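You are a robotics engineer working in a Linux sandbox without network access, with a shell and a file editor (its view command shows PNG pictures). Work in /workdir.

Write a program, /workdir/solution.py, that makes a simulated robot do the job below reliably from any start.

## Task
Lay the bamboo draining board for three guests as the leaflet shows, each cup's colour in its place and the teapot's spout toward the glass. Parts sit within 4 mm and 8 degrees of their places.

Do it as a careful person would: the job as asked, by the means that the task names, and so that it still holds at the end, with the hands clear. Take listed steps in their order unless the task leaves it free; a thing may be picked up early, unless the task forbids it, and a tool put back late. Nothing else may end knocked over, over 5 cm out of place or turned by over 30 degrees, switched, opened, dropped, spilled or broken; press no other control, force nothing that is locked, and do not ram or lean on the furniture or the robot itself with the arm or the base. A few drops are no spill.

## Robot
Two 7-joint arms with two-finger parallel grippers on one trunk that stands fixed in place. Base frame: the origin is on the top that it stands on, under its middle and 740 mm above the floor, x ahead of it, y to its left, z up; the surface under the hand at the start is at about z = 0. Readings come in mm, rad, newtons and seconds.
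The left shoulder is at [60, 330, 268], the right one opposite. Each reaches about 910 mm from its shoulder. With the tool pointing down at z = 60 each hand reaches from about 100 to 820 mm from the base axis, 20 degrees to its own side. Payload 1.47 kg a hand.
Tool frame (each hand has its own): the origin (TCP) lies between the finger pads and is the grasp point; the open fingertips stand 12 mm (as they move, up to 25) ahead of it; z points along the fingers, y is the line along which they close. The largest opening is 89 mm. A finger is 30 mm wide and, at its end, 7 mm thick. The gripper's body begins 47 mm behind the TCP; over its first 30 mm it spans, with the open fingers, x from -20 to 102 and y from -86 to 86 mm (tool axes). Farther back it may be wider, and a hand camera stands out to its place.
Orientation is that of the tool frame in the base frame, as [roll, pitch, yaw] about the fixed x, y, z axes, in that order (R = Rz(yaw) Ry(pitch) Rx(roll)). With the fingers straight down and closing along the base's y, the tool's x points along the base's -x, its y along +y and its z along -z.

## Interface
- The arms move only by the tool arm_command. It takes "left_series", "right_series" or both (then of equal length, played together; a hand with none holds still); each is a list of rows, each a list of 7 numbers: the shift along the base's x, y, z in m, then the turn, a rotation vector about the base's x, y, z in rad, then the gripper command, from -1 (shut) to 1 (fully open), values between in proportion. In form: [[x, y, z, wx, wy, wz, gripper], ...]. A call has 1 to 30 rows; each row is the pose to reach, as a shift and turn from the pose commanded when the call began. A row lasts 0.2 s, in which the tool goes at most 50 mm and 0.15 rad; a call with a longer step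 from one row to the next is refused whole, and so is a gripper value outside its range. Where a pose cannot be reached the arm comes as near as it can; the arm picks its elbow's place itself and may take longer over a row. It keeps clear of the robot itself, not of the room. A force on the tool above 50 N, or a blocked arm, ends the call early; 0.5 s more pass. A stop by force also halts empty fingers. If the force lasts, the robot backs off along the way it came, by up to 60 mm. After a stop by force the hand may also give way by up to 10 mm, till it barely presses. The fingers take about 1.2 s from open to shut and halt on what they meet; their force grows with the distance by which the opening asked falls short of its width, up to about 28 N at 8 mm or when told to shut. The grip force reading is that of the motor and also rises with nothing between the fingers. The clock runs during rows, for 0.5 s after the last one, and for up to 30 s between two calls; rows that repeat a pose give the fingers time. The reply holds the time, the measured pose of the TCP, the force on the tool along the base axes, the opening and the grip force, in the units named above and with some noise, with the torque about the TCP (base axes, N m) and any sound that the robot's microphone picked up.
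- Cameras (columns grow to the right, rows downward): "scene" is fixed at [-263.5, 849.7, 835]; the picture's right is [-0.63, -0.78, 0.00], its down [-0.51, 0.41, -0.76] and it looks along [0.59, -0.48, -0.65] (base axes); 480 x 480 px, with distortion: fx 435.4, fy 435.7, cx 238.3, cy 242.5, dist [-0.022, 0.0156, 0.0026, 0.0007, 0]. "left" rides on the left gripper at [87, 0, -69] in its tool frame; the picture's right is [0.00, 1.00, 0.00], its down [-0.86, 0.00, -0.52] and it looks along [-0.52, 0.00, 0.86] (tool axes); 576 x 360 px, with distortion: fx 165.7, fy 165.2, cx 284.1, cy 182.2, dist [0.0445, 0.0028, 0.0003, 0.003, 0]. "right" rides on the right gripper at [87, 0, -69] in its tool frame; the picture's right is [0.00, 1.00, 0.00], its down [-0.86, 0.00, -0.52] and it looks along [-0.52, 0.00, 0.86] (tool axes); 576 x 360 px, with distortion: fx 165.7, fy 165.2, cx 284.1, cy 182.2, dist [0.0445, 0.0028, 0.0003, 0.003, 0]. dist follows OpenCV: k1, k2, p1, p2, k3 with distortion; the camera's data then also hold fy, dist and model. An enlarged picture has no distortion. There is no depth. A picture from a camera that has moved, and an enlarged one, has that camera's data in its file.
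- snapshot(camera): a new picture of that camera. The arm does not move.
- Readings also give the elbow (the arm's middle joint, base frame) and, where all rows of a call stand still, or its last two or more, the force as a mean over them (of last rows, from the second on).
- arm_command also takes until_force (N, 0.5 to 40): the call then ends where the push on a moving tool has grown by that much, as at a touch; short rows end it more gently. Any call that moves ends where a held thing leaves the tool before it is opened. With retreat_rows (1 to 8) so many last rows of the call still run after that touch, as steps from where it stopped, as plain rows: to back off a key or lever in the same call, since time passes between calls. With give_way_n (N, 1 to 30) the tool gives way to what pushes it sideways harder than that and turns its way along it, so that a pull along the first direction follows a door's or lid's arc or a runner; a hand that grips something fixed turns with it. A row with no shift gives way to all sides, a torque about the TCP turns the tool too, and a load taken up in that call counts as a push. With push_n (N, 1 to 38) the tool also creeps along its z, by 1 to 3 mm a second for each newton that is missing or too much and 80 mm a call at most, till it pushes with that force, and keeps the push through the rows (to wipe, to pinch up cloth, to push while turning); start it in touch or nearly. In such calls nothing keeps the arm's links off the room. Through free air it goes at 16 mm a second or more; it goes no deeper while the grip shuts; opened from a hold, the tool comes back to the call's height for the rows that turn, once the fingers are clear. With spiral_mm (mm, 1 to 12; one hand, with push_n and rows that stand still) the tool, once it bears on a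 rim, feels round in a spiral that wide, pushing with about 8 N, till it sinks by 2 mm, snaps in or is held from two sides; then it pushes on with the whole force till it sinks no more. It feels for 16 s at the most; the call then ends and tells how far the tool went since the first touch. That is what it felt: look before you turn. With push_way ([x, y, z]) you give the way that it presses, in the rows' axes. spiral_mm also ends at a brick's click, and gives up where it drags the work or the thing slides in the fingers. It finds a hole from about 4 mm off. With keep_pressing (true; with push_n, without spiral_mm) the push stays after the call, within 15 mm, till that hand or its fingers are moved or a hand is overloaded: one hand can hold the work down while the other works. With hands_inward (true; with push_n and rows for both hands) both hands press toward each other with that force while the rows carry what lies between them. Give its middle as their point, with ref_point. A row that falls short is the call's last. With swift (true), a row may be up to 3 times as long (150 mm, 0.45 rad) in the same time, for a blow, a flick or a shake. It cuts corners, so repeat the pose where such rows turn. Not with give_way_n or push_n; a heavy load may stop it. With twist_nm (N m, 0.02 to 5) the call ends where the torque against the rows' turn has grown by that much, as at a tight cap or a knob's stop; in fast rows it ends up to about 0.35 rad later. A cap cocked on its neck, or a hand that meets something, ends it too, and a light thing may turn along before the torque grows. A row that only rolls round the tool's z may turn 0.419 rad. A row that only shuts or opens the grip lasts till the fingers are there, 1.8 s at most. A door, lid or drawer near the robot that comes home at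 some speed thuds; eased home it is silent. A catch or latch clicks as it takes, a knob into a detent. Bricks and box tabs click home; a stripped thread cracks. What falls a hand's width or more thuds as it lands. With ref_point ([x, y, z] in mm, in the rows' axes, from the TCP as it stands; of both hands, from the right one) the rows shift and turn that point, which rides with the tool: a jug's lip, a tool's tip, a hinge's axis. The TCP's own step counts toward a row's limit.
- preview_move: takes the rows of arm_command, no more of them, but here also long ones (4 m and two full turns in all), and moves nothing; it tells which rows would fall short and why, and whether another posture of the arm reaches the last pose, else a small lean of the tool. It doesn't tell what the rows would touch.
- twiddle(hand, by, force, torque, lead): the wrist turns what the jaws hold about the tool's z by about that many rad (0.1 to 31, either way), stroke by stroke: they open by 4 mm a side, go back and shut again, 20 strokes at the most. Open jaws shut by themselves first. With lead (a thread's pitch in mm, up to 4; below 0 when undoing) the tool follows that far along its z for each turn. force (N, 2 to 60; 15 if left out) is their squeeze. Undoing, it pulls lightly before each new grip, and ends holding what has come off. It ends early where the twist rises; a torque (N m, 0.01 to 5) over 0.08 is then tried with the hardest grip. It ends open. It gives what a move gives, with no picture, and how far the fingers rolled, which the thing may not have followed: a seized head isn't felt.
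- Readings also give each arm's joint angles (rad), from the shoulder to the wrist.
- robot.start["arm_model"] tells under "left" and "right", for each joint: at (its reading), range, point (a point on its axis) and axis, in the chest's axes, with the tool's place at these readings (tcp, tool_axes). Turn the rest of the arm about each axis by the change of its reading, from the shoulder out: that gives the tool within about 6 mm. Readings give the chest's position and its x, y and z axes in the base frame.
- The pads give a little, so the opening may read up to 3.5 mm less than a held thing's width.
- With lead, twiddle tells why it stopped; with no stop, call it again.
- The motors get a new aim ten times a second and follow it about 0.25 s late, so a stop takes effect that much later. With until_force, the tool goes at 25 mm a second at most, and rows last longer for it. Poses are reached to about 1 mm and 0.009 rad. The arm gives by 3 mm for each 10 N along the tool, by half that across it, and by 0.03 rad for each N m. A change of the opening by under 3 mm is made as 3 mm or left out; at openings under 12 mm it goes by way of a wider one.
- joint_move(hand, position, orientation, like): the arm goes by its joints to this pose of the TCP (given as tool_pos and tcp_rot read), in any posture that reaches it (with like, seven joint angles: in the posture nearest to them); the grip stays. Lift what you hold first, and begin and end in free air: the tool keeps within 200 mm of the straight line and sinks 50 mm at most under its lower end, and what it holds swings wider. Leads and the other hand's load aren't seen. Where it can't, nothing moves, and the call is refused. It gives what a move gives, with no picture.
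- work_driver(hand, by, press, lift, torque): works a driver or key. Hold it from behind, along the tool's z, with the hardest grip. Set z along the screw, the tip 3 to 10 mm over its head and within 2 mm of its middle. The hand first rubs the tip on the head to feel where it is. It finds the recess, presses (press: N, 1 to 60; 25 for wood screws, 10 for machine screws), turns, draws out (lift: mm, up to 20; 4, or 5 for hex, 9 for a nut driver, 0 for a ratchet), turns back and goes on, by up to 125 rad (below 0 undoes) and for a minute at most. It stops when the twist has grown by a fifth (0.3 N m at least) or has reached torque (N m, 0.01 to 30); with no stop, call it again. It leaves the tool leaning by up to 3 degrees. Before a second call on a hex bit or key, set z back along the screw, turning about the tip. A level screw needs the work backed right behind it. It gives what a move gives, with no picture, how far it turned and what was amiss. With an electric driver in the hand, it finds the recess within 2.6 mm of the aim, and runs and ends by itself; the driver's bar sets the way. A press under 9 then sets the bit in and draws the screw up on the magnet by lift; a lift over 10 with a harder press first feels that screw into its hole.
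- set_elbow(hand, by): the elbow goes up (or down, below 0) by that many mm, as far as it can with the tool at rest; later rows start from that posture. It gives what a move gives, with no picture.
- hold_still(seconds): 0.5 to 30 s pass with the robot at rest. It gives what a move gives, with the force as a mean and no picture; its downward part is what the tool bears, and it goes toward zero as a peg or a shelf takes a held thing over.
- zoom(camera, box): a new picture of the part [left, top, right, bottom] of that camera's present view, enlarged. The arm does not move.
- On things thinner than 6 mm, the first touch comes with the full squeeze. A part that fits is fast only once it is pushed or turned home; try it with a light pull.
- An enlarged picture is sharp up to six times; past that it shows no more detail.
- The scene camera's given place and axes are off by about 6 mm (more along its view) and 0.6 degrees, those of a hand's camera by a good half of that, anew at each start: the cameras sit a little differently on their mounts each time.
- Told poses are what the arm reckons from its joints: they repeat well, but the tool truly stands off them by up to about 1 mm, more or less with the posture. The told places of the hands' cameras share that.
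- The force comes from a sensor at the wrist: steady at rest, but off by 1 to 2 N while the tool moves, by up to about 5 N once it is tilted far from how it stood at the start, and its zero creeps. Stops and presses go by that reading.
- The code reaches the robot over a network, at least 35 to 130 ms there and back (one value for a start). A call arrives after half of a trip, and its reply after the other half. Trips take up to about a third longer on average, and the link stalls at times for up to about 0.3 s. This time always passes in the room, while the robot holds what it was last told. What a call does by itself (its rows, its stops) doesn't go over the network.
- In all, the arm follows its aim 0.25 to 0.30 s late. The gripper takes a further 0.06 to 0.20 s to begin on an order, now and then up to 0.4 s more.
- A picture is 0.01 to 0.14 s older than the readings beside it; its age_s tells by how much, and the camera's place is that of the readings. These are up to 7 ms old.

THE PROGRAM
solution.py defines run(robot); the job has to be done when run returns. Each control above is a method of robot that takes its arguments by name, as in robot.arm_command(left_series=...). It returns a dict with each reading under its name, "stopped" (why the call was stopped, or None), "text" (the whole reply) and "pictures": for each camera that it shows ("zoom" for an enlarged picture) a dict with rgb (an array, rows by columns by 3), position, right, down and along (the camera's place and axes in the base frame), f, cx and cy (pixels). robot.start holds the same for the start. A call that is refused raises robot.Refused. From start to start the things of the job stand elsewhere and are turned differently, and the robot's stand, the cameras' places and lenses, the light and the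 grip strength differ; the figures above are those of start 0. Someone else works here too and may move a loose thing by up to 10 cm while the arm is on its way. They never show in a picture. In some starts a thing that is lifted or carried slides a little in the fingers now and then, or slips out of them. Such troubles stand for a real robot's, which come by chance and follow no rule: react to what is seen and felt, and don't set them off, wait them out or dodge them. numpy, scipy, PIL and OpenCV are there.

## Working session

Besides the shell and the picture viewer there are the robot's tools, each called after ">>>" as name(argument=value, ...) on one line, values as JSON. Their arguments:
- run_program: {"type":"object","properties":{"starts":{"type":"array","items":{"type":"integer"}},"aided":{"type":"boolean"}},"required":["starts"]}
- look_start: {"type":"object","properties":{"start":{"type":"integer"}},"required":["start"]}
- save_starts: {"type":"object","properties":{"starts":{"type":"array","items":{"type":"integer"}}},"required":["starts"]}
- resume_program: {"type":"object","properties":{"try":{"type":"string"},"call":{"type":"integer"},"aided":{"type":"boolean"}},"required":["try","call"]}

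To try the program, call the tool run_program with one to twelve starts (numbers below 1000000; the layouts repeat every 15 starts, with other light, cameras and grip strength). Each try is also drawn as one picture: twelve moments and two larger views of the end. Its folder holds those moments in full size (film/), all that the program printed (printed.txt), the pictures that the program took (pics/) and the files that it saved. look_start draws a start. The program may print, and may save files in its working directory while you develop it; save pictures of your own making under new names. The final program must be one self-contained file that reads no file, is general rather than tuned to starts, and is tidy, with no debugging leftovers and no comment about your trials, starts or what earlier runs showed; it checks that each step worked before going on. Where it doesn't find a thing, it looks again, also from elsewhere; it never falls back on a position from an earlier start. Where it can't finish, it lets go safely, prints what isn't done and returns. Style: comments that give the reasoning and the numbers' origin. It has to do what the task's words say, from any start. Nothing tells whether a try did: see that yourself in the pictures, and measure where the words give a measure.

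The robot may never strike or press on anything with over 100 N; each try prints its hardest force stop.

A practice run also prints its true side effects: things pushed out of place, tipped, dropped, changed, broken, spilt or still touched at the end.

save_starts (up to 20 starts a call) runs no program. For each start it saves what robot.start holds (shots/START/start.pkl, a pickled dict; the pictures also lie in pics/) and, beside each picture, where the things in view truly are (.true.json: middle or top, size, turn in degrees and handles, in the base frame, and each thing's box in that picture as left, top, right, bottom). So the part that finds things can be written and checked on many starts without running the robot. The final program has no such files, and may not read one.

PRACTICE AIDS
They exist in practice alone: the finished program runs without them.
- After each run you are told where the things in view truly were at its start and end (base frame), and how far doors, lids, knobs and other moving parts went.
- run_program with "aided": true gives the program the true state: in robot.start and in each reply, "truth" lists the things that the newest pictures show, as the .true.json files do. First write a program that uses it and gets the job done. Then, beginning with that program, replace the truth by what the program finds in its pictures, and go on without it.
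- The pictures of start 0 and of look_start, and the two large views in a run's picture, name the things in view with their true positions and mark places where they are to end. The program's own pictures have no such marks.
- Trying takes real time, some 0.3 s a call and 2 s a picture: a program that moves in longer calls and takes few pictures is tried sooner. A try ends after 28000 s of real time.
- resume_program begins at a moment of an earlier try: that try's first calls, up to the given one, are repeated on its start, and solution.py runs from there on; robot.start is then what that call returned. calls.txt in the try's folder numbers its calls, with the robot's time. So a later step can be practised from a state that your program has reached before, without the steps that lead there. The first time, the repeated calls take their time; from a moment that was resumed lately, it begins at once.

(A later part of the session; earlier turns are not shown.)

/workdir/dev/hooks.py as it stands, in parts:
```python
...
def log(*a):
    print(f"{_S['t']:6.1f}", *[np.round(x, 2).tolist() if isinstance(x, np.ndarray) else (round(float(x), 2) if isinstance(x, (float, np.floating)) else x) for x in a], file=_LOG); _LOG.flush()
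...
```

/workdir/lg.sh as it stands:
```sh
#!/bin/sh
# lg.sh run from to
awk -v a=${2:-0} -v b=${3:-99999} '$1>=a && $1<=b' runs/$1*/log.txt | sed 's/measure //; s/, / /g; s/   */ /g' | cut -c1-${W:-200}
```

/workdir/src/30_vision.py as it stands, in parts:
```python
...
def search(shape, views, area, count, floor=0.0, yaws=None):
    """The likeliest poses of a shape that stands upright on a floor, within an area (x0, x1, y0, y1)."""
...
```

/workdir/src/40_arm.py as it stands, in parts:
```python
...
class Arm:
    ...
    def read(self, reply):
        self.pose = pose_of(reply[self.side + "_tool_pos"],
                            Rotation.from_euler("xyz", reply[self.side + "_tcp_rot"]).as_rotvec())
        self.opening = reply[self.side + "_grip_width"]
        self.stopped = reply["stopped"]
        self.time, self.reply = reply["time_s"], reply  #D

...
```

```bash
cd /workdir && W=190 ./lg.sh 025_start180 503 556; echo; W=190 ./lg.sh 025_start180 708 758; echo; W=190 ./lg.sh 025_start181 608 709
```

```text
 503.6 100 board moved [-0.34 -0.28 -0.53] tilt 0.0 yaw -0.09 sup 0.91 seen 0.42 err [-1.6 -0.6 -1.0] ttilt 0
 503.6 101 green cups' coaster moved [0.69 -1.54 -1.04] tilt 0.18 yaw 0.55 sup 0.88 seen 1.0 err [-1.5 0.8 -0.2] ttilt 0
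 503.6 left [0.25 0.47 0.0] home True
 503.6 white cups' coaster plan 2.33 left [353.75 0.62 34.32 0.92 0.35] None
 503.6 travel left [[154.45 0.34 136.1 1.39 0.59] [353.75 0.62 136.1 0.92 0.35]]
 510.4 102 board moved [0.62 1.08 0.0] tilt 0.0 yaw 0.09 sup 0.92 seen 0.26 err [-0.9 0.5 -1.0] ttilt 0
 510.4 103 blue cups' coaster moved [0.61 0.29 0.0] tilt 0.0 yaw -0.15 sup 0.77 seen 1.0 err [-0.7 0.4 -0.5] ttilt 0
 510.4 104 white cups' coaster moved [0.58 -0.04 -0.0] tilt 0.0 yaw -0.09 sup 0.85 seen 1.0 err [-1.1 0.1 -0.5] ttilt 0
 513.7 105 white cups' coaster moved [0.05 0.13 -0.23] tilt 0.0 yaw -0.06 sup 0.8 seen 1.0 err [-1.1 0.3 -0.7] ttilt 0
 515.5 106 white cups' coaster moved [0.28 0.14 0.19] tilt 0.0 yaw -0.03 sup 0.79 seen 1.0 err [-0.8 0.4 -0.5] ttilt 0
 517.0 gripped 52.0 offset [10.89 0.44 33.21]
 517.0 107 white cups' coaster moved [-1.27 0.59 0.28] tilt 0.38 yaw 0.09 sup 0.87 seen 0.81 err [-1.1 0.9 -0.2] ttilt 0
 517.0 hold 52.0 [11.32 -0.85 32.76]
 518.5 108 white cups' coaster moved [0.21 -0.19 0.23] tilt 0.33 yaw -0.03 sup 0.83 seen 0.8 err [-0.8 0.6 0.4] ttilt 0
 518.5 hold 52.0 [11.07 -0.63 32.6]
 518.5 travel left [[354.33 0.62 174.09 0.92 0.35] [180.62 -0.43 174.09 -0.98 0.35]]
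 525.0 109 white cups' coaster moved [-3.69 -11.42 0.06] tilt 7.73 yaw -1.49 sup 0.44 seen 0.86 err [-3.4 -10.7 6.0] ttilt 4
 525.0 hold 52.0 [21.1 4.78 28.83]
 525.0 110 board moved [0.33 0.51 0.24] tilt 0.0 yaw -0.01 sup 0.95 seen 0.12 err [-1.2 -0.1 -0.8] ttilt 0
 525.0 111 board moved [0.38 0.57 0.0] tilt 0.0 yaw -0.07 sup 0.94 seen 0.12 err [-1.2 -0.0 -1.0] ttilt 0
 532.8 stopped stopped in row 11 (left hand): the force on the tool changed by as much as was asked; the commanded pose now lies on the row's line as far along as the tool got [0.29 0.12 1.0
 533.7 TROUBLE (move) the left hand met something
 533.7 travel left [[182.34 -0.39 170.28 -1.01 0.48] [404.34 -1.12 170.28 -1.99 0.49]]
 539.1 112 white cups' coaster moved [3.3 -3.91 -5.24] tilt 1.22 yaw 1.91 sup 0.54 seen 0.9 err [-5.7 0.1 0.6] ttilt 1
 539.1 hold 52.0 [20.69 0.73 34.92]
 546.8 113 white cups' coaster moved [5.17 -0.53 -0.96] tilt 0.93 yaw -0.5 sup 0.7 seen 0.92 err [-1.1 0.4 -0.8] ttilt 1
 546.8 hold 52.0 [16.52 0.21 38.11]
 551.0 over [-0.12 0.17 2.68] tool err [0.03 0.24 0.69]
 552.4 down [-0.02 0.07 -0.72] True
 554.9 left [-0.02 0.07 0.0] home False
 554.9 TROUBLE the left hand met something
 554.9 white cups' coaster plan 2.25 left [286.39 0.78 34.32 0.82 0.35] None
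 554.9 travel left [[396.3 -1.14 154.7 -2.01 0.48] [286.39 0.78 154.7 0.82 0.35]]

 708.6 140 lid moved [1.33 -1.11 1.46] tilt 1.54 yaw 0.01 sup 0.46 seen 2.98 err [-1.1 0.0 0.6] ttilt 0
 708.6 inspect lid [1.01 1.22 0.0] True
 708.6 141 green cups' coaster moved [-0.36 -1.09 -0.37] tilt 0.59 yaw -0.08 sup 0.74 seen 5.16 err [-1.6 -0.1 -0.8] ttilt 0
 708.6 inspect green cups' coaster [1.27 -0.05 -0.0] True
 708.6 142 white cups' coaster moved [-0.7 0.08 -0.32] tilt 0.71 yaw -0.21 sup 0.82 seen 6.85 err [-1.6 0.2 -0.8] ttilt 0
 708.6 inspect white cups' coaster [0.34 -0.36 -0.0] True
 708.6 TROUBLE the blue cups' coaster has slipped
 708.6 blue cups' coaster plan 2.44 right [570.66 1.16 67.63 0.58 0.0] None
 708.6 travel left [[330.0 -0.2 170.0 2.1 0.0] [330.0 0.9 450.0 0.0 0.0]]
 724.4 travel right [[330.0 -0.9 450.0 0.0 0.0] [570.66 1.16 151.63 0.58 0.0]]
 733.4 143 board moved [1.21 0.98 0.0] tilt 0.0 yaw -0.21 sup 0.96 seen 0.21 err [0.0 0.8 -0.5] ttilt 0
 733.4 144 blue cups' coaster moved [1.68 0.97 -1.56] tilt 0.61 yaw -0.15 sup 0.9 seen 1.0 err [0.5 0.2 0.0] ttilt 0
 733.4 TROUBLE (move) things have moved round the blue cups' coaster
 733.4 TROUBLE things have moved round the blue cups' coaster
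 733.4 sieve plan 0.0 right [569.89 1.03 118.96 -0.08 0.0] [260.0 1.05]
 733.4 travel right [[570.66 1.16 151.63 0.58 0.0] [569.89 1.03 186.46 -0.08 0.0]]
 743.4 145 board moved [1.53 0.62 0.0] tilt 0.0 yaw -0.11 sup 0.94 seen 0.27 err [0.4 0.4 -0.5] ttilt 0
 743.4 146 blue cups' coaster moved [-0.04 0.08 0.0] tilt 0.61 yaw -0.32 sup 0.58 seen 0.87 err [0.5 0.3 0.0] ttilt 0
 743.4 147 sieve moved [1.59 -0.28 0.43] tilt 0.44 yaw 0.0 sup 0.96 seen 1.0 err [0.2 -0.0 0.7] ttilt 0
 743.4 TROUBLE (move) the sieve is in its place after all
 743.4 TROUBLE the sieve is in its place after all
 743.4 blue cups' coaster plan 2.07 right [572.21 1.15 66.06 0.58 0.0] None
 745.9 travel right [[569.89 1.03 186.46 -0.08 0.0] [572.21 1.15 150.06 0.58 0.0]]
 748.4 148 board moved [1.29 0.69 0.0] tilt 0.0 yaw -0.22 sup 0.95 seen 0.22 err [0.1 0.5 -0.5] ttilt 0
 748.4 149 blue cups' coaster moved [0.02 -0.04 0.07] tilt 0.63 yaw 0.0 sup 0.9 seen 1.0 err [0.5 0.2 0.1] ttilt 0
 751.5 150 blue cups' coaster moved [-0.37 -0.19 -0.28] tilt 0.46 yaw -0.2 sup 0.84 seen 1.0 err [0.2 0.0 -0.2] ttilt 0
 753.2 151 blue cups' coaster moved [-0.21 0.1 0.1] tilt 0.34 yaw 0.0 sup 0.82 seen 1.0 err [-0.0 0.1 -0.1] ttilt 0
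 754.6 gripped 52.0 offset [11.75 -0.41 30.56]
 754.6 152 blue cups' coaster moved [0.42 -0.03 -0.21] tilt 0.27 yaw 0.01 sup 0.82 seen 0.82 err [0.4 0.1 -0.3] ttilt 0
 754.6 hold 52.0 [11.66 0.01 30.77]
 756.0 153 blue cups' coaster moved [0.12 0.84 0.3] tilt 0.53 yaw 0.17 sup 0.81 seen 0.81 err [0.4 0.5 0.9] ttilt 0
 756.0 hold 52.0 [12.46 0.26 30.47]
 756.0 travel right [[571.84 1.15 160.85 0.58 0.0] [497.06 1.19 160.85 0.53 0.01]]
 757.6 STOPPED arm_command stopped in row 2 (right hand): the held thing left the tool; the commanded pose is now the measured one
 757.6 TROUBLE (move) the blue cups' coaster has slipped

 608.6 129 lid moved [1.09 -0.94 0.71] tilt 0.26 yaw -0.0 sup 0.5 seen 3.0 err [-0.4 0.9 -0.0] ttilt 0
 608.6 inspect lid [1.52 1.32 0.0] True
 608.6 130 green cups' coaster moved [0.8 -0.06 -0.15] tilt 0.55 yaw -0.14 sup 0.77 seen 5.75 err [-0.2 0.7 -0.5] ttilt 0
 608.6 inspect green cups' coaster [0.24 0.99 0.0] True
 608.6 131 white cups' coaster moved [0.82 0.47 0.22] tilt 0.52 yaw -0.11 sup 0.8 seen 8.28 err [-0.1 1.7 -0.1] ttilt 0
 608.6 inspect white cups' coaster [-0.64 1.2 0.0] True
 608.6 TROUBLE the right arm stopped on its way
 608.6 blue cups' coaster plan 3.6 right [452.14 1.61 32.75 1.07 0.17] None
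 608.6 travel left [[409.63 -0.72 170.0 -2.1 0.0] [330.0 0.9 450.0 0.0 0.0]]
 621.5 travel right [[330.0 -0.9 450.0 0.0 0.0] [400.0 -0.9 450.0 0.0 0.0] [400.0 0.9 131.75 1.07 0.17] [452.14 1.61 131.75 1.07 0.17]]
 655.8 132 blue cups' coaster moved [-0.28 0.67 -0.0] tilt 0.0 yaw 0.12 sup 0.43 seen 1.0 err [0.2 0.1 -0.5] ttilt 180
 658.9 133 blue cups' coaster moved [0.87 0.11 -0.55] tilt 0.0 yaw 0.02 sup 0.48 seen 1.0 err [1.0 0.2 -1.0] ttilt 180
 660.5 134 blue cups' coaster moved [0.0 -0.49 -0.06] tilt 0.0 yaw 0.03 sup 0.47 seen 1.0 err [1.1 -0.3 -1.1] ttilt 180
 662.1 gripped 52.1 offset [-17.92 -0.12 36.62]
 662.1 135 blue cups' coaster moved [1.36 0.11 -0.54] tilt 0.46 yaw -0.47 sup 0.44 seen 0.82 err [2.4 -0.1 -1.6] ttilt 180
 662.1 hold 52.1 [-18.99 0.58 37.35]
 667.8 136 blue cups' coaster moved [-1.06 0.19 0.26] tilt 1.35 yaw 0.26 sup 0.42 seen 0.81 err [1.2 -0.6 -0.2] ttilt 180
 667.8 hold 52.1 [-18.01 0.28 36.92]
 667.8 travel right [[452.85 1.61 67.21 1.07 0.17] [358.94 1.0 128.51 0.57 0.17]]
 674.9 137 blue cups' coaster moved [0.21 1.71 1.23] tilt 1.36 yaw -0.16 sup 0.39 seen 0.82 err [0.3 0.7 0.2] ttilt 179
 674.9 hold 52.1 [-16.54 0.46 35.41]
 674.9 138 board moved [0.89 -1.02 0.08] tilt 0.0 yaw -0.08 sup 0.9 seen 0.11 err [0.5 -0.0 -0.2] ttilt 0
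 674.9 139 board moved [0.87 -1.09 0.0] tilt 0.0 yaw -0.08 sup 0.91 seen 0.11 err [0.5 -0.1 -0.3] ttilt 0
 681.4 140 blue cups' coaster moved [-0.05 0.45 0.65] tilt 1.07 yaw 0.15 sup 0.45 seen 0.82 err [0.2 -0.0 -0.4] ttilt 179
 681.4 hold 52.1 [-17.68 0.22 36.21]
 681.4 141 board moved [0.98 -1.67 -0.03] tilt 0.0 yaw -0.09 sup 0.84 seen 0.08 err [0.6 -0.7 -0.3] ttilt 0
 685.9 over [0.31 -0.15 8.04] tool err [-0.16 -0.27 0.01]
 687.1 down [-0.29 -0.05 5.74] True
 688.0 142 blue cups' coaster moved [0.41 0.39 -0.32] tilt 0.2 yaw 0.01 sup 0.43 seen 0.81 err [0.7 0.1 -0.6] ttilt 180
 688.0 hold 52.1 [-17.24 0.63 36.46]
 688.0 143 board moved [0.96 -1.75 -0.24] tilt 0.0 yaw -0.09 sup 0.85 seen 0.08 err [0.6 -0.8 -0.6] ttilt 0
 692.3 over [0.19 0.27 8.0] tool err [0.42 -0.34 0.1]
 693.6 down [-0.11 0.37 5.2] True
 701.8 STOPPED arm_command stopped in row 1 (right hand): it sank and bears again or is held from two sides; the commanded pose is now the measured one
 701.8 spiral [3.11 1.81 -1.29] time_s: 701.8
 701.8 144 blue cups' coaster moved [-0.04 0.2 0.84] tilt 0.05 yaw -0.22 sup 0.45 seen 0.81 err [0.3 -0.9 -0.8] ttilt 180
 701.8 hold 52.1 [-17.2 0.58 35.59]
 708.2 145 board moved [0.9 -1.54 -0.19] tilt 0.0 yaw -0.09 sup 0.95 seen 0.08 err [0.5 -0.6 -0.5] ttilt 0
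 708.2 146 blue cups' coaster moved [-0.1 0.39 0.24] tilt 0.26 yaw 0.18 sup 0.55 seen 1.0 err [0.2 -0.5 -0.5] ttilt 180
 708.2 left [2.51 1.67 0.0] home True
 708.2 green aroma cup plan 0.03 right [416.46 0.16 50.82 0.62 0.0] None
```

```bash
cd /workdir && cat dev/s6.py; python3 - <<'EOF'
import glob,re
from collections import Counter
C=Counter(); S=Counter()
for f in sorted(glob.glob('runs/0[12][0-9]_start*/log.txt')):
    L=open(f).read().split('\n'); cur=None
    for i,l in enumerate(L):
        m=re.match(r"\s*([\d.]+) (.*) plan ([\d.]+) (\w+) \[(.*?)\]",l)
        if m: cur=dict(name=m[2],cost=m[3],st=m[5],t=float(m[1]))
        m=re.match(r"\s*([\d.]+)\s+gripped ([\d.]+) offset \[(.*?),(.*?),(.*?)\]",l)
        if m and cur:
            lean=float(cur['st'].split(',')[-1]); off=float(m[3]); z=float(m[5]); cur['tg']=float(m[1])
            import numpy as np
            sh=abs(off*np.cos(lean)+z*np.sin(lean)*1)
            cur['off']=(round(off),round(z),lean)
            kind='coaster' if 'coaster' in cur['name'] else 'other'; C[kind]+=1
        if 'DROP' in l: cur=None
        if cur and 'off' in cur and ('left the tool' in l or 'has slipped' in l) :
            tt=[re.search(r'ttilt,? (\d+)',x) for x in L[i:i+60] if cur['name'] in x and 'ttilt' in x]
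            print(f[5:-8],cur['name'],cur['cost'],cur['off'],'dt',round(float(l.split()[0])-cur['tg'],1),'tilt after',[x[1] for x in tt if x][:2]); cur=None
print(C)
EOF
```

```text
import re,glob,numpy as np,sys
n=0
for f in sorted(glob.glob('/workdir/runs/0*/log.txt')):
    if f[14:17]<'010' or f[14:17] in('018','019'): continue
    n+=1
    L=open(f).read().splitlines(); name=None
    for i,l in enumerate(L):
        m=re.match(r'\s*([\d.]+) (.*) plan ([\d.]+) (\w+) \[(.*?)\] (.*)',l)
        if m: name=m[2]; g=None; z0=eval('['+m[5]+']'); continue
        m=re.match(r'\s*([\d.]+)\s+gripped ([\d.]+) offset (\[.*\])',l)
        if m: g=(float(m[1]),eval(m[3]),float(m[2])); nh=0; tr=None
        if name and ' hold ' in l: nh+=1
        if name and 'travel' in l and g and tr is None: tr=l
        if 'TROUBLE (move)' in l and 'slipped' in l:
            t=float(l.split()[0]); st=[x for x in L[max(0,i-3):i] if 'STOPPED' in x]
            nxt=[x for x in L[i:i+4] if 'travel' in x]
            z=re.search(r'\[\[(.*?)\]',nxt[0])[1].split(',')[2] if nxt else '?'
            c=[x for x in L[i:i+40] if 'candidates' in x]
            print(f[14:26],name[-12:],'dt %.1f'%(t-g[0]),'off %.0f'%g[1][0],'z0 %.0f'%z0[2],'lean',z0[4],'z',z,'holds',nh,(re.sub(r'.*STOPPED (\w+) stopped ?(in row \d+)?.*',r'\1 \2',st[0]) if st else ''),re.sub(r'np.float64','',c[0].split('candidates')[1])[:45] if c else '')
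print(n,'runs')
013_start16 glass 0.42 (0, 40, 0.0) dt 3.2 tilt after ['82', '82']
013_start40 sieve 0.0 (0, 41, 0.0) dt 2.9 tilt after ['3', '0']
016_start67 green cups' coaster 2.35 (10, 33, 0.35) dt 4.2 tilt after ['0', '0']
016_start67 green cups' coaster 2.34 (12, 33, 0.35) dt 4.9 tilt after ['0', '0']
017_start79 leaf jar 0.0 (1, 49, 0.0) dt 25.5 tilt after ['9', '0']
017_start80 teapot 0.92 (0, 36, 0.0) dt 21.8 tilt after ['0', '0']
017_start86 glass 0.0 (0, 40, 0.0) dt 2.8 tilt after ['93', '93']
017_start86 blue cups' coaster 2.7 (-5, 39, 0.35) dt 1.5 tilt after ['0', '0']
017_start86 green tasting cup 0.08 (0, 41, 0.0) dt 1.5 tilt after ['0', '0']
019_start115 sieve 0.0 (0, 39, 0.0) dt 4.8 tilt after ['1']
019_start115 green cups' coaster 0.05 (0, 31, 0.0) dt 4.0 tilt after ['0', '0']
019_start99 blue cups' coaster 2.6 (11, 33, 0.35) dt 1.5 tilt after ['0', '0']
020_start114 leaf jar 0.01 (1, 48, 0.0) dt 20.8 tilt after ['11', '11']
021_start129 green cups' coaster 2.18 (-12, 35, 0.17) dt 4.7 tilt after ['0', '0']
021_start133 green aroma cup 1.09 (8, 53, 0.17) dt 3.4 tilt after ['0', '0']
021_start145 green aroma cup 0.0 (-1, 51, 0.0) dt 3.9 tilt after ['0', '0']
022_start151 leaf jar 0.0 (1, 47, 0.0) dt 18.1 tilt after ['0']
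022_start154 blue cups' coaster 4.67 (-1, 40, -0.52) dt 4.0 tilt after ['0', '0']
023_start152 pot rest 1.04 (5, 32, 0.17) dt 1.7 tilt after ['0', '0']
023_start152 white cups' coaster 0.05 (0, 31, 0.0) dt 1.4 tilt after ['0', '0']
023_start152 blue cups' coaster 3.59 (34, 30, 0.0) dt 10.7 tilt after []
023_start164 green cups' coaster 0.48 (17, 31, 0.0) dt 8.3 tilt after ['0', '0']
023_start164 blue cups' coaster 3.64 (-16, 33, -0.52) dt 1.6 tilt after ['0', '0']
024_start172 sieve 0.01 (-2, 43, 0.0) dt 2.4 tilt after ['180', '180']
025_start180 blue cups' coaster 2.07 (12, 31, 0.0) dt 3.0 tilt after []
025_start181 blue cups' coaster 4.15 (-28, 38, 0.17) dt 6.4 tilt after ['180', '180']
025_start184 pot rest 1.1 (5, 32, 0.17) dt 6.2 tilt after ['0', '0']
Counter({'other': 683, 'coaster': 186})
```

```bash
cd /workdir && grep -nE "plan|TROUBLE|STOPPED|DROP|LANDED|stopped" runs/024_start172/log.txt | cut -c1-200 | head -20; t=$(grep -m1 " sieve plan" runs/024_start172/log.txt | awk '{print int($1)}'); W=190 ./lg.sh 024_start172 $t $((t+140)) | head -60
```

```text
27:  96.4 leaf jar plan 0.0 left [441.48, -0.84, 47.87, 0.06, 0.0] None
54: 167.2 pot rest plan 0.02 left [440.7, 0.22, 29.44, 0.57, 0.0] None
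78: 196.1 glass plan 0.0 left [641.74, -1.22, 39.44, -0.09, 0.0] None
88: 219.1 DROP glass from [147.24, 57.4, 93.17]
89: 223.2 LANDED glass sharing cup [154.03, 54.32, 68.08] tilt 0
90: 223.2 TROUBLE (move) the glass has slipped
107: 278.3 TROUBLE the glass has slipped
108: 278.3 glass plan 0.0 left [373.25, -0.58, 75.11, 0.06, 0.0] None
132: 306.5 teapot plan 0.16 left [506.29, 0.68, 36.44, 0.49, 0.0] None
157: 363.5 sieve plan 0.0 left [647.49, -1.0, 39.73, -0.05, 0.0] None
167: 387.7 DROP sieve from [200.65, 84.69, 132.14]
169: 391.7 LANDED steel leaf sieve [253.22, 99.76, 12.87] tilt 180
170: 391.7 TROUBLE (move) the sieve has slipped
191: 428.8 TROUBLE the sieve has slipped
192: 428.8 sieve plan 0.01 left [467.2, -0.71, 39.73, 0.44, 0.0] None
199: 469.1 TROUBLE (move) things have moved round the sieve
200: 469.1 TROUBLE things have moved round the sieve
201: 469.1 sieve plan 0.01 left [477.45, -0.7, 36.57, 0.44, 0.0] None
210: 479.6 TROUBLE (move) the fingers did not close on the sieve as they should
211: 479.6 TROUBLE the fingers did not close on the sieve as they should
 363.5 64 board moved [-0.21 0.02 0.14] tilt 0.0 yaw 0.01 sup 0.97 seen 0.29 err [0.2 0.8 -0.4] ttilt 0
 363.5 65 teapot moved [-0.05 -0.02 -0.23] tilt 0.39 yaw -0.89 sup 0.84 seen 1.0 err [-0.2 0.2 0.1] ttilt 0
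 363.5 left [0.02 0.06 0.0] home True
 363.5 sieve plan 0.0 left [647.49 -1.0 39.73 -0.05 0.0] None
 363.5 travel left [[309.85 -0.17 137.23 1.74 0.01] [647.49 -1.0 137.23 -0.05 0.0]]
 373.6 66 sieve moved [-1.37 2.13 0.0] tilt 0.0 yaw 0.0 sup 0.91 seen 1.0 err [-0.7 1.3 0.0] ttilt 0
 376.6 67 sieve moved [0.05 -0.39 0.58] tilt 0.0 yaw 0.0 sup 0.78 seen 1.0 err [-0.6 0.9 0.6] ttilt 0
 378.1 68 sieve moved [-0.02 0.13 -0.08] tilt 0.0 yaw 0.0 sup 0.78 seen 1.0 err [-0.6 1.1 0.5] ttilt 0
 380.3 gripped 58.5 offset [-0.34 0.23 40.6]
 380.3 69 sieve moved [-0.03 -0.37 0.2] tilt 0.12 yaw -0.0 sup 0.69 seen 0.82 err [-0.7 0.7 0.7] ttilt 0
 380.3 hold 58.5 [-0.03 0.44 40.39]
 382.3 70 sieve moved [0.09 -0.13 -0.24] tilt 0.18 yaw 0.0 sup 0.7 seen 0.83 err [-0.8 0.8 0.7] ttilt 0
 382.3 hold 58.5 [0.13 0.43 40.64]
 387.7 DROP sieve from [200.65 84.69 132.14]
 389.7 SOUND heard: thud
 391.7 LANDED steel leaf sieve [253.22 99.76 12.87] tilt 180
 391.7 TROUBLE (move) the sieve has slipped
 393.2 travel left [[424.97 -0.64 187.72 -0.02 0.0] [424.63 -0.64 300.0 -2.6 0.0]]
 397.7 travel left [[424.63 -0.64 300.0 -2.6 0.0] [424.63 -0.64 300.0 -1.56 0.0]]
 400.9 travel left [[424.63 -0.64 300.0 -1.56 0.0] [424.63 -0.64 300.0 -0.52 0.0]]
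 404.1 travel left [[424.63 -0.64 300.0 -0.52 0.0] [424.63 -0.64 300.0 0.52 0.0]]
 407.4 travel left [[424.63 -0.64 300.0 0.52 0.0] [424.63 -0.64 300.0 1.56 0.0]]
 410.7 travel left [[424.63 -0.64 300.0 1.56 0.0] [424.63 -0.64 300.0 2.6 0.0]]
 413.9 candidates [(np.float64(0.52) False [415.0 26.0 -0.0])]
 413.9 find 71 [('sieve' [415.0 26.0 -0.0])]
 413.9 travel left [[424.63 -0.64 300.0 2.6 0.0] [330.0 -0.2 220.0 2.1 0.0]]
 420.7 travel left [[330.0 -0.2 220.0 2.1 0.0] [330.0 -0.2 220.0 0.0 0.0]]
 424.8 travel left [[330.0 -0.2 220.0 0.0 0.0] [330.0 -0.2 220.0 -2.1 0.0]]
 428.8 72 board moved [0.04 0.04 0.11] tilt 0.0 yaw 0.05 sup 0.96 seen 3.84 err [0.2 0.8 -0.3] ttilt 0
 428.8 73 leaf jar moved [0.39 0.16 -0.17] tilt 1.71 yaw 0.02 sup 0.79 seen 9.54 err [0.4 1.5 -0.4] ttilt 0
 428.8 inspect leaf jar [-1.43 0.3 -0.0] True
 428.8 74 pot rest moved [0.0 0.0 0.0] tilt 0.0 yaw 0.0 sup 0.0 seen 0.0 err [-0.1 1.4 0.2] ttilt 0
 428.8 inspect pot rest [-0.3 0.74 -0.0] True
 428.8 75 glass moved [0.53 0.76 0.29] tilt 0.95 yaw 0.01 sup 0.63 seen 5.7 err [-0.1 1.8 0.5] ttilt 1
 428.8 inspect glass [-1.21 0.44 -0.0] True
 428.8 76 teapot moved [0.41 0.03 0.1] tilt 0.73 yaw 0.42 sup 0.72 seen 8.68 err [0.1 0.3 0.3] ttilt 0
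 428.8 inspect teapot [-0.01 0.47 0.0] True
 428.8 TROUBLE the sieve has slipped
 428.8 sieve plan 0.01 left [467.2 -0.71 39.73 0.44 0.0] None
 428.8 travel left [[330.0 -0.2 220.0 -2.1 0.0] [467.2 -0.71 107.23 0.44 0.0]]
 466.1 77 board moved [1.0 -1.02 -0.0] tilt 0.0 yaw -0.06 sup 0.88 seen 0.25 err [1.2 -0.2 -0.3] ttilt 0
 466.1 78 white aroma cup moved [-1.79 2.22 0.0] tilt 0.0 yaw 0.0 sup 0.99 seen 1.0 err [-1.0 1.0 0.0] ttilt 0
 466.1 79 blue aroma cup moved [-1.54 2.37 0.0] tilt 0.0 yaw 0.0 sup 0.95 seen 1.0 err [-0.3 1.2 0.0] ttilt 0
 466.1 80 sieve moved [8.37 -2.4 0.0] tilt 0.0 yaw 0.0 sup 0.37 seen 1.0 err [6.6 -0.0 0.0] ttilt 180
 469.1 81 sieve moved [1.96 -1.27 -3.16] tilt 0.0 yaw 0.0 sup 0.45 seen 0.96 err [8.6 -1.3 -3.2] ttilt 180
 469.1 TROUBLE (move) things have moved round the sieve
 469.1 TROUBLE things have moved round the sieve
 469.1 sieve plan 0.01 left [477.45 -0.7 36.57 0.44 0.0] None
 469.1 travel left [[475.14 -0.7 102.23 0.44 0.0] [477.45 -0.7 104.07 0.44 0.0]]
 472.5 82 board moved [1.07 -1.21 -0.0] tilt 0.0 yaw -0.05 sup 0.88 seen 0.23 err [1.3 -0.4 -0.3] ttilt 0
 472.5 83 white aroma cup moved [-1.73 2.19 0.0] tilt 0.0 yaw 0.0 sup 0.98 seen 1.0 err [-0.9 1.0 0.0] ttilt 0
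 472.5 84 blue aroma cup moved [-1.47 2.24 0.0] tilt 0.0 yaw 0.0 sup 0.95 seen 1.0 err [-0.2 1.1 0.0] ttilt 0
 472.5 85 sieve moved [-1.64 0.76 0.0] tilt 0.0 yaw 0.0 sup 0.28 seen 1.0 err [6.9 -0.5 -3.2] ttilt 180
 475.6 86 sieve moved [1.58 -0.61 -0.26] tilt 0.0 yaw 0.0 sup 0.46 seen 0.96 err [8.5 -1.2 -3.4] ttilt 180
 477.1 87 sieve moved [-4.57 0.67 -4.32] tilt 0.0 yaw 0.0 sup 0.27 seen 0.92 err [3.9 -0.5 -7.7] ttilt 180
 478.4 gripped 53.4 offset [-4.88 0.91 44.43]
 479.6 TROUBLE (move) the fingers did not close on the sieve as they should
 479.6 TROUBLE the fingers did not close on the sieve as they should
 479.6 sieve plan 0.01 left [473.39 -0.7 32.0 0.44 0.0] None
 479.6 travel left [[477.31 -0.7 96.31 0.44 0.0] [473.39 -0.7 99.5 0.44 0.0]]
```

```bash
cd /workdir && cat dev/hooks.py dev/v1.py dev/v9.py dev/x9.py; ls dev; df -h /workdir | tail -1
```

```text
import pickle as _pk, time as _tm, os as _os
_LOG = open('log.txt', 'w')
_S = dict(n=0, truth=None, t=0.0)
def log(*a):
    print(f"{_S['t']:6.1f}", *[np.round(x, 2).tolist() if isinstance(x, np.ndarray) else (round(float(x), 2) if isinstance(x, (float, np.floating)) else x) for x in a], file=_LOG); _LOG.flush()
def _pack(views):
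    return [dict(jpg=cv2.imencode('.jpg', v.rgb, [cv2.IMWRITE_JPEG_QUALITY, 97, cv2.IMWRITE_JPEG_SAMPLING_FACTOR, cv2.IMWRITE_JPEG_SAMPLING_FACTOR_444])[1], tool=v.tool, told=v.told, camera=v.camera, f=v.f, centre=v.centre, free=np.packbits(v.free)) for v in views]
_DUMP = open('dump.pkl', 'wb')
def dump(kind, views, **extra):
    _S['n'] += 1
    _pk.dump(dict(kind=kind, n=_S['n'], t=_S['t'], views=_pack(views), truth=_S['truth'], **extra), _DUMP); _DUMP.flush()
    return _S['n']
def true_error(thing, pose):
    if not _S['truth']: return ''
    c = apply(pose, (0, 0, thing.shape.height / 2)); key = thing.name.split()[-1]
    T = [t for t in _S['truth'] if key in t['name']]
    if not T: return ''
    t = min(T, key=lambda t: np.linalg.norm(c - t['centre']))
    return 'err %s ttilt %s' % (np.round(c - t['centre'], 1).tolist(), t.get('tilt'))
class _Spy:
    def __init__(self, robot): self._r = robot
    def __getattr__(self, name):
        f = getattr(self._r, name)
        if name in ('start', 'Refused'): return f
        def call(**k):
            try: r = f(**k)
            except self._r.Refused as e:
                log('REFUSED', name, str(e)[:300], {a: np.round(b, 2).tolist() for a, b in k.items() if a in ('position', 'orientation')}); raise
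            _S['t'] = r.get('time_s', _S['t'])
            if r.get('truth'): _S['truth'] = r['truth']['things'] if isinstance(r['truth'], dict) else r['truth']
            if name != 'zoom' and name != 'preview_move':
                if r.get('stopped') and 'as much as was asked' not in r['stopped']: log('STOPPED', name, r['stopped'][:300])
                for l in r['text'].splitlines():
                    if 'sound' in l.lower() or 'heard' in l.lower(): log('SOUND', l[:200])
            if name == 'preview_move' and 'every row is in reach' not in r['text']: log('PREVIEW', r['text'][:400])
            return r
        return call
_run = run
def run(robot):
    t0 = _tm.time()
    try: _run(_Spy(robot))
    finally: log('real', _tm.time() - t0, 'cpu', _tm.process_time())
# v1.py run n,n,.. [cols] : draw dumped measures (red: guess, green: result)
import sys; sys.path.insert(0,'/workdir/dev')
from pk import *
def show(d,v,poses,scale=1):
    im=cv2.resize(gam(v.rgb,.7),None,fx=scale,fy=scale,interpolation=cv2.INTER_CUBIC)
    m=cv2.resize(v.free,None,fx=scale,fy=scale,interpolation=cv2.INTER_NEAREST)
    im[cv2.morphologyEx(m,cv2.MORPH_GRADIENT,np.ones((2,2),np.uint8))>0]=(255,0,255)
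    for p,c in poses:
        px,z=v.project(shape_of(d['name']).outline_from(p,v.eye)[::2,:3])
        for q in px[z>5]: cv2.circle(im,tuple(np.round(((q+.5)*scale-.5)*16).astype(int)),14,c,-1,cv2.LINE_AA,4)
    cv2.putText(im,f"{d['n']}",(5,18),0,.6,(255,255,0),1)
    return im
if __name__=='__main__':
    ims=[]
    for a in sys.argv[1:]:
        run,ns=a.split(':'); ns=[int(n) for n in ns.split(',')]
        for d in records(run,lambda d:d['n'] in ns):
            for v in d['views'][:9]:
                if v.shows(shape_of(d['name']).outline_from(d['result'][0],v.eye)[:,:3]).any() or len(d['views'])==1:
                    ims.append(show(d,v,[(d['guess'],(255,0,0)),(d['result'][0],(0,255,0))]))
    sheet(ims[:9],3,'/tmp/m.png')
import sys; sys.path.insert(0,'/workdir/dev')
from pk import *
run,n,key=sys.argv[1],int(sys.argv[2]),sys.argv[3]; near=np.array(eval(sys.argv[4]),float)
for d in records(run,lambda d:d['n']==n):
    print([t for t in d['truth'] if key in t['name']])
    ims=[]
    for v in d['views']:
        px,z=v.project(near[None]); x,y=px[0]
        if v.shows(near[None])[0]:
            im=cv2.copyMakeBorder(gam(v.rgb),200,200,200,200,0); x=int(x)+200; y=int(y)+200
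            ims.append(cv2.resize(im[y-110:y+110,x-140:x+140],None,fx=2,fy=2,interpolation=cv2.INTER_CUBIC))
    sheet(ims[:9],3,'/tmp/m.png')

def _knock(job, name):
    thing=[p for p in job.scene.parts if p.name==name][0]
    for _ in range(3):
        try:
            plan=job.planner.plan_aside(thing); arm=plan.arm
            job.pick(thing,plan); goal=job.carry(thing,plan.spot,0); break
        except Trouble as t:
            log('TROUBLE knock',t)
            if thing.carrier is plan.arm: job.free_hand(thing)
    else: return
    for sign in (-1,1):
        hinge=pose_of(thing.pose[:3,3]); hinge[:3,:3]=arm.aim[:3,:3]
        tool=hinge@pose_of(turn=(0,-sign*0.75,0))@inverse(hinge)@arm.aim
        tool=raised(tool,-thing.pose[2,3]+thing.shape.width*.35+12)
        if arm.reaches(tool): break
    arm.slide(tool,10); arm.grip(FULL_OPENING); arm.slide(raised(arm.aim,120))
    x,y=thing.pose[:2,3]; job.scene.forget(thing); job.look_for_lost(x,y,300)
    log('KNOCKED',name,thing.has_fallen,None if thing.pose is None else true_error(thing,thing.pose),[ (t['centre'],t.get('tilt')) for t in _S['truth'] if name.split()[-2] in t['name'] and name.split()[-1] in t['name'] and name.split()[0] in t['name']])
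def _work(self):
    self.find_board(); self.survey(); self.look_everywhere()
    for name in ('leaf jar','green aroma cup'): _knock(self,name)
    for _ in range(3):
        self.lay_parts(); self.inspect()
        if all(part.is_home for part in self.scene.parts): break
Job.work=_work
b1.py
cam.py
ed.py
fin.py
fitdev.py
h1.py
h10.py
h11.py
h12.py
h13.py
h2.py
h3.py
h4.py
h5.py
h6.py
h7.py
h8.py
h9.py
hooks.py
j1.py
j2.py
j3.py
j4.py
j5.py
j6.py
kin.py
l1.py
m1.py
m2.py
m3.py
m4.py
m5.py
m6.py
p1.py
p2.py
p3.py
p5.py
p6.py
pk.py
s1.py
s2.py
s3.py
s4.py
s5.py
s6.py
st.py
v1.py
v9.py
x1.py
x10.py
x11.py
x2.py
x3.py
x4.py
x5.py
x6.py
x7.py
x8.py
x9.py
x_base.py
/dev/vda        252G   15G   67G  18% /
```

```bash
cd /workdir && python3 dev/v1.py 025_start181:132,133,146,104 024_start172:80,81 && sed -n 30,60p dev/pk.py; grep -E "candidates|find" runs/025_start181/log.txt | tail -5 | cut -c1-250
```

```text
VERBOSE=[True]
def dump(*a,**k): return 0
def true_error(*a): return ''
def records(run,want=lambda d:True):
    f=open(glob.glob(f'/workdir/runs/{run}*/dump.pkl')[0],'rb')
    while True:
        try: d=pickle.load(f)
        except EOFError: return
        if want(d):
            for x in d['views']: x['rgb']=cv2.imdecode(x['jpg'],1)
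            d['views']=[mkview(x) for x in d['views']]; yield d
def shape_of(name):
    return {'board':BOARD,'leaflet':LEAFLET,**{s[0]:s[1] for s in STEPS}}[name]
def gam(im,g=.6): return (255*(im/255)**g).astype(np.uint8)
1170.2    find 213 [('white tasting cup', [359.0, -417.0, 0.0])]
1270.4    candidates 
1270.4    find 237 [('green aroma cup', [333.0, 1.0, 35.0]), ('white aroma cup', [112.0, -122.0, 0.0]), ('blue aroma cup', [534.0, -233.0, 0.0]), ('green tasting cup', [465.0, -189.0, 0.0]), ('white tasting cup', None), ('blue tasting cup', [381.0, -
1318.5    candidates [(np.float64(0.99), False, [359.0, -417.0, 0.0]), (np.float64(0.51), False, [384.0, -89.0, 29.0])]
1318.5    find 238 [('white tasting cup', [359.0, -417.0, 0.0])]
```

View /tmp/m.png

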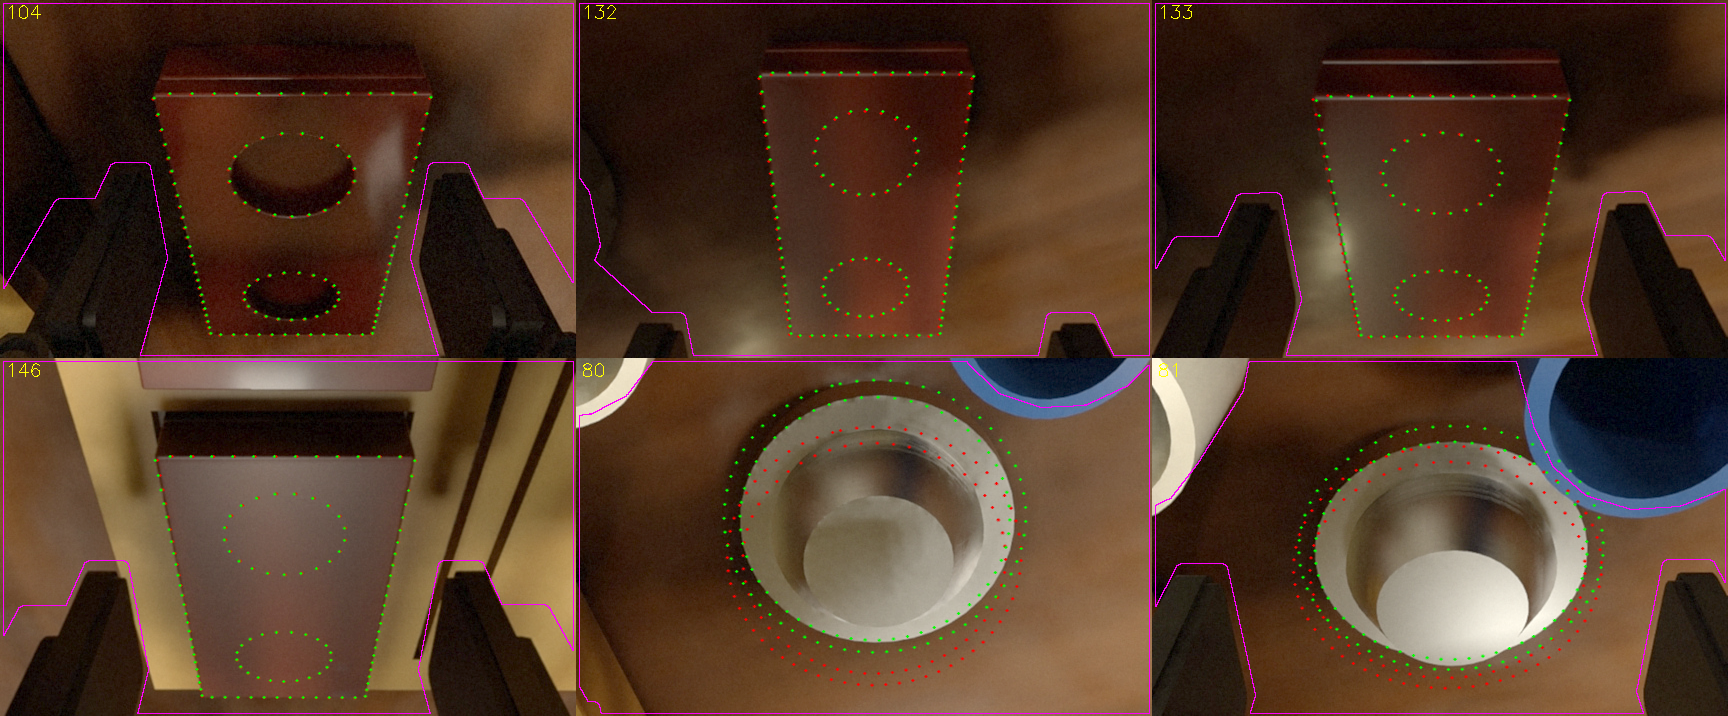

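```bash
cd /workdir && (python3 dev/p1.py 0 1 2 3 4 5 6 7 > /tmp/a.txt & python3 dev/p1.py 8 9 10 11 12 13 14 > /tmp/b.txt; wait); cat /tmp/a.txt /tmp/b.txt | python3 -c "
import sys
for l in sys.stdin:
    w=l.replace(', ',',').split(); print(w[0],[x for x in w if x.startswith('coa')])"
```

```text
0 ['coa:l5.0L0.52S-15', 'coa:l2.3L0.35', 'coa:l0.7h140']
1 ['coa:l0.0', 'coa:l2.2L0.17S12', 'coa:r4.1L0.17h140S34']
2 ['coa:l0.0', 'coa:l0.0v', 'coa:l4.4S-34v']
3 ['coa:l2.6L0.35', 'coa:l0.1', 'coa:l1.3h140']
4 ['coa:r0.0', 'coa:r1.3L-0.17', 'coa:l4.7L-0.52h140S-15']
5 ['coa:l0.0', 'coa:r0.0', 'coa:r2.4L0.35h140']
6 ['coa:r0.2', 'coa:l0.1h140', 'coa:r1.4']
7 ['coa:l2.3L0.35', 'coa:l2.4L0.35', 'coa:l0.7h140v']
8 ['coa:l0.2', 'coa:r0.6', 'coa:l2.1L0.17h140S-12']
9 ['coa:l2.2L0.17S-12', 'coa:l0.1', 'coa:l2.7L0.35h140']
10 ['coa:l0.0', 'coa:l0.1', 'coa:l3.5L0.52S15']
11 ['coa:l2.3L0.17S12', 'coa:l0.1h140', 'coa:l2.8L0.35h140S-13']
12 ['coa:l0.1', 'coa:l0.1', 'coa:l0.7h140']
13 ['coa:r0.8', 'coa:l0.2h140', 'coa:l3.9L0.52h140S15']
14 ['coa:r0.4v', 'coa:l0.1h140', 'coa:l3.6L0.52h140S-15']
```

```bash
cd /workdir && grep -nE "TROUBLE|STOPPED|find" runs/023_start152/log.txt | cut -c1-170 | sed -n 8,24p; grep -E "DROP|LANDED" runs/024_start168/log.txt; grep -nE "find" runs/024_start168/log.txt | cut -c1-120 | tail -8
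```

```text
85: 207.5 TROUBLE the pot rest has slipped
246: 423.1 STOPPED arm_command stopped in row 3 (left hand): the held thing left the tool; the commanded pose is now the measured one
247: 423.1 TROUBLE (move) the white cups' coaster has slipped
256: 451.9    find 116 [("white cups' coaster", [100.0, -93.0, -0.0])]
275: 465.1 TROUBLE the white cups' coaster has slipped
312: 533.2 STOPPED arm_command stopped in row 2 (left hand): the held thing left the tool; the commanded pose is now the measured one
313: 533.2 TROUBLE (move) the blue cups' coaster has slipped
322: 562.7    find 143 [("blue cups' coaster", None)]
343: 577.3 TROUBLE the blue cups' coaster has slipped
351: 602.9    find 153 [("blue cups' coaster", None)]
360: 634.2    find 154 [("blue cups' coaster", None)]
369: 663.0    find 155 [("blue cups' coaster", None)]
378: 691.7    find 156 [("blue cups' coaster", [295.0, -90.0, 51.0])]
383: 699.8 TROUBLE (move) things have moved round the blue cups' coaster
384: 699.8 TROUBLE things have moved round the blue cups' coaster
390: 707.0 TROUBLE (move) things have moved round the blue cups' coaster
391: 707.0 TROUBLE things have moved round the blue cups' coaster
 387.6 DROP lid from [-83.19, 103.71, 125.52]
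 391.9 LANDED small clay lid [-81.99, 104.58, 49.9] tilt 0
 547.7 DROP white cups' coaster from [-111.09, -10.63, 124.38]
 551.1 LANDED oblong coaster [-109.76, -16.68, 81.99] tilt 33
534:1264.0    find 193 [("blue cups' coaster", None)]
542:1290.2    find 194 [("blue cups' coaster", None)]
552:1315.5    find 195 [("blue cups' coaster", None)]
560:1340.8    find 196 [("blue cups' coaster", None)]
569:1376.0    find 197 [("blue cups' coaster", None)]
578:1408.6    find 198 [("blue cups' coaster", [244.0, 323.0, 48.0])]
584:1420.8    find 201 [("blue cups' coaster", None)]
592:1447.6    find 202 [("blue cups' coaster", None)]
```

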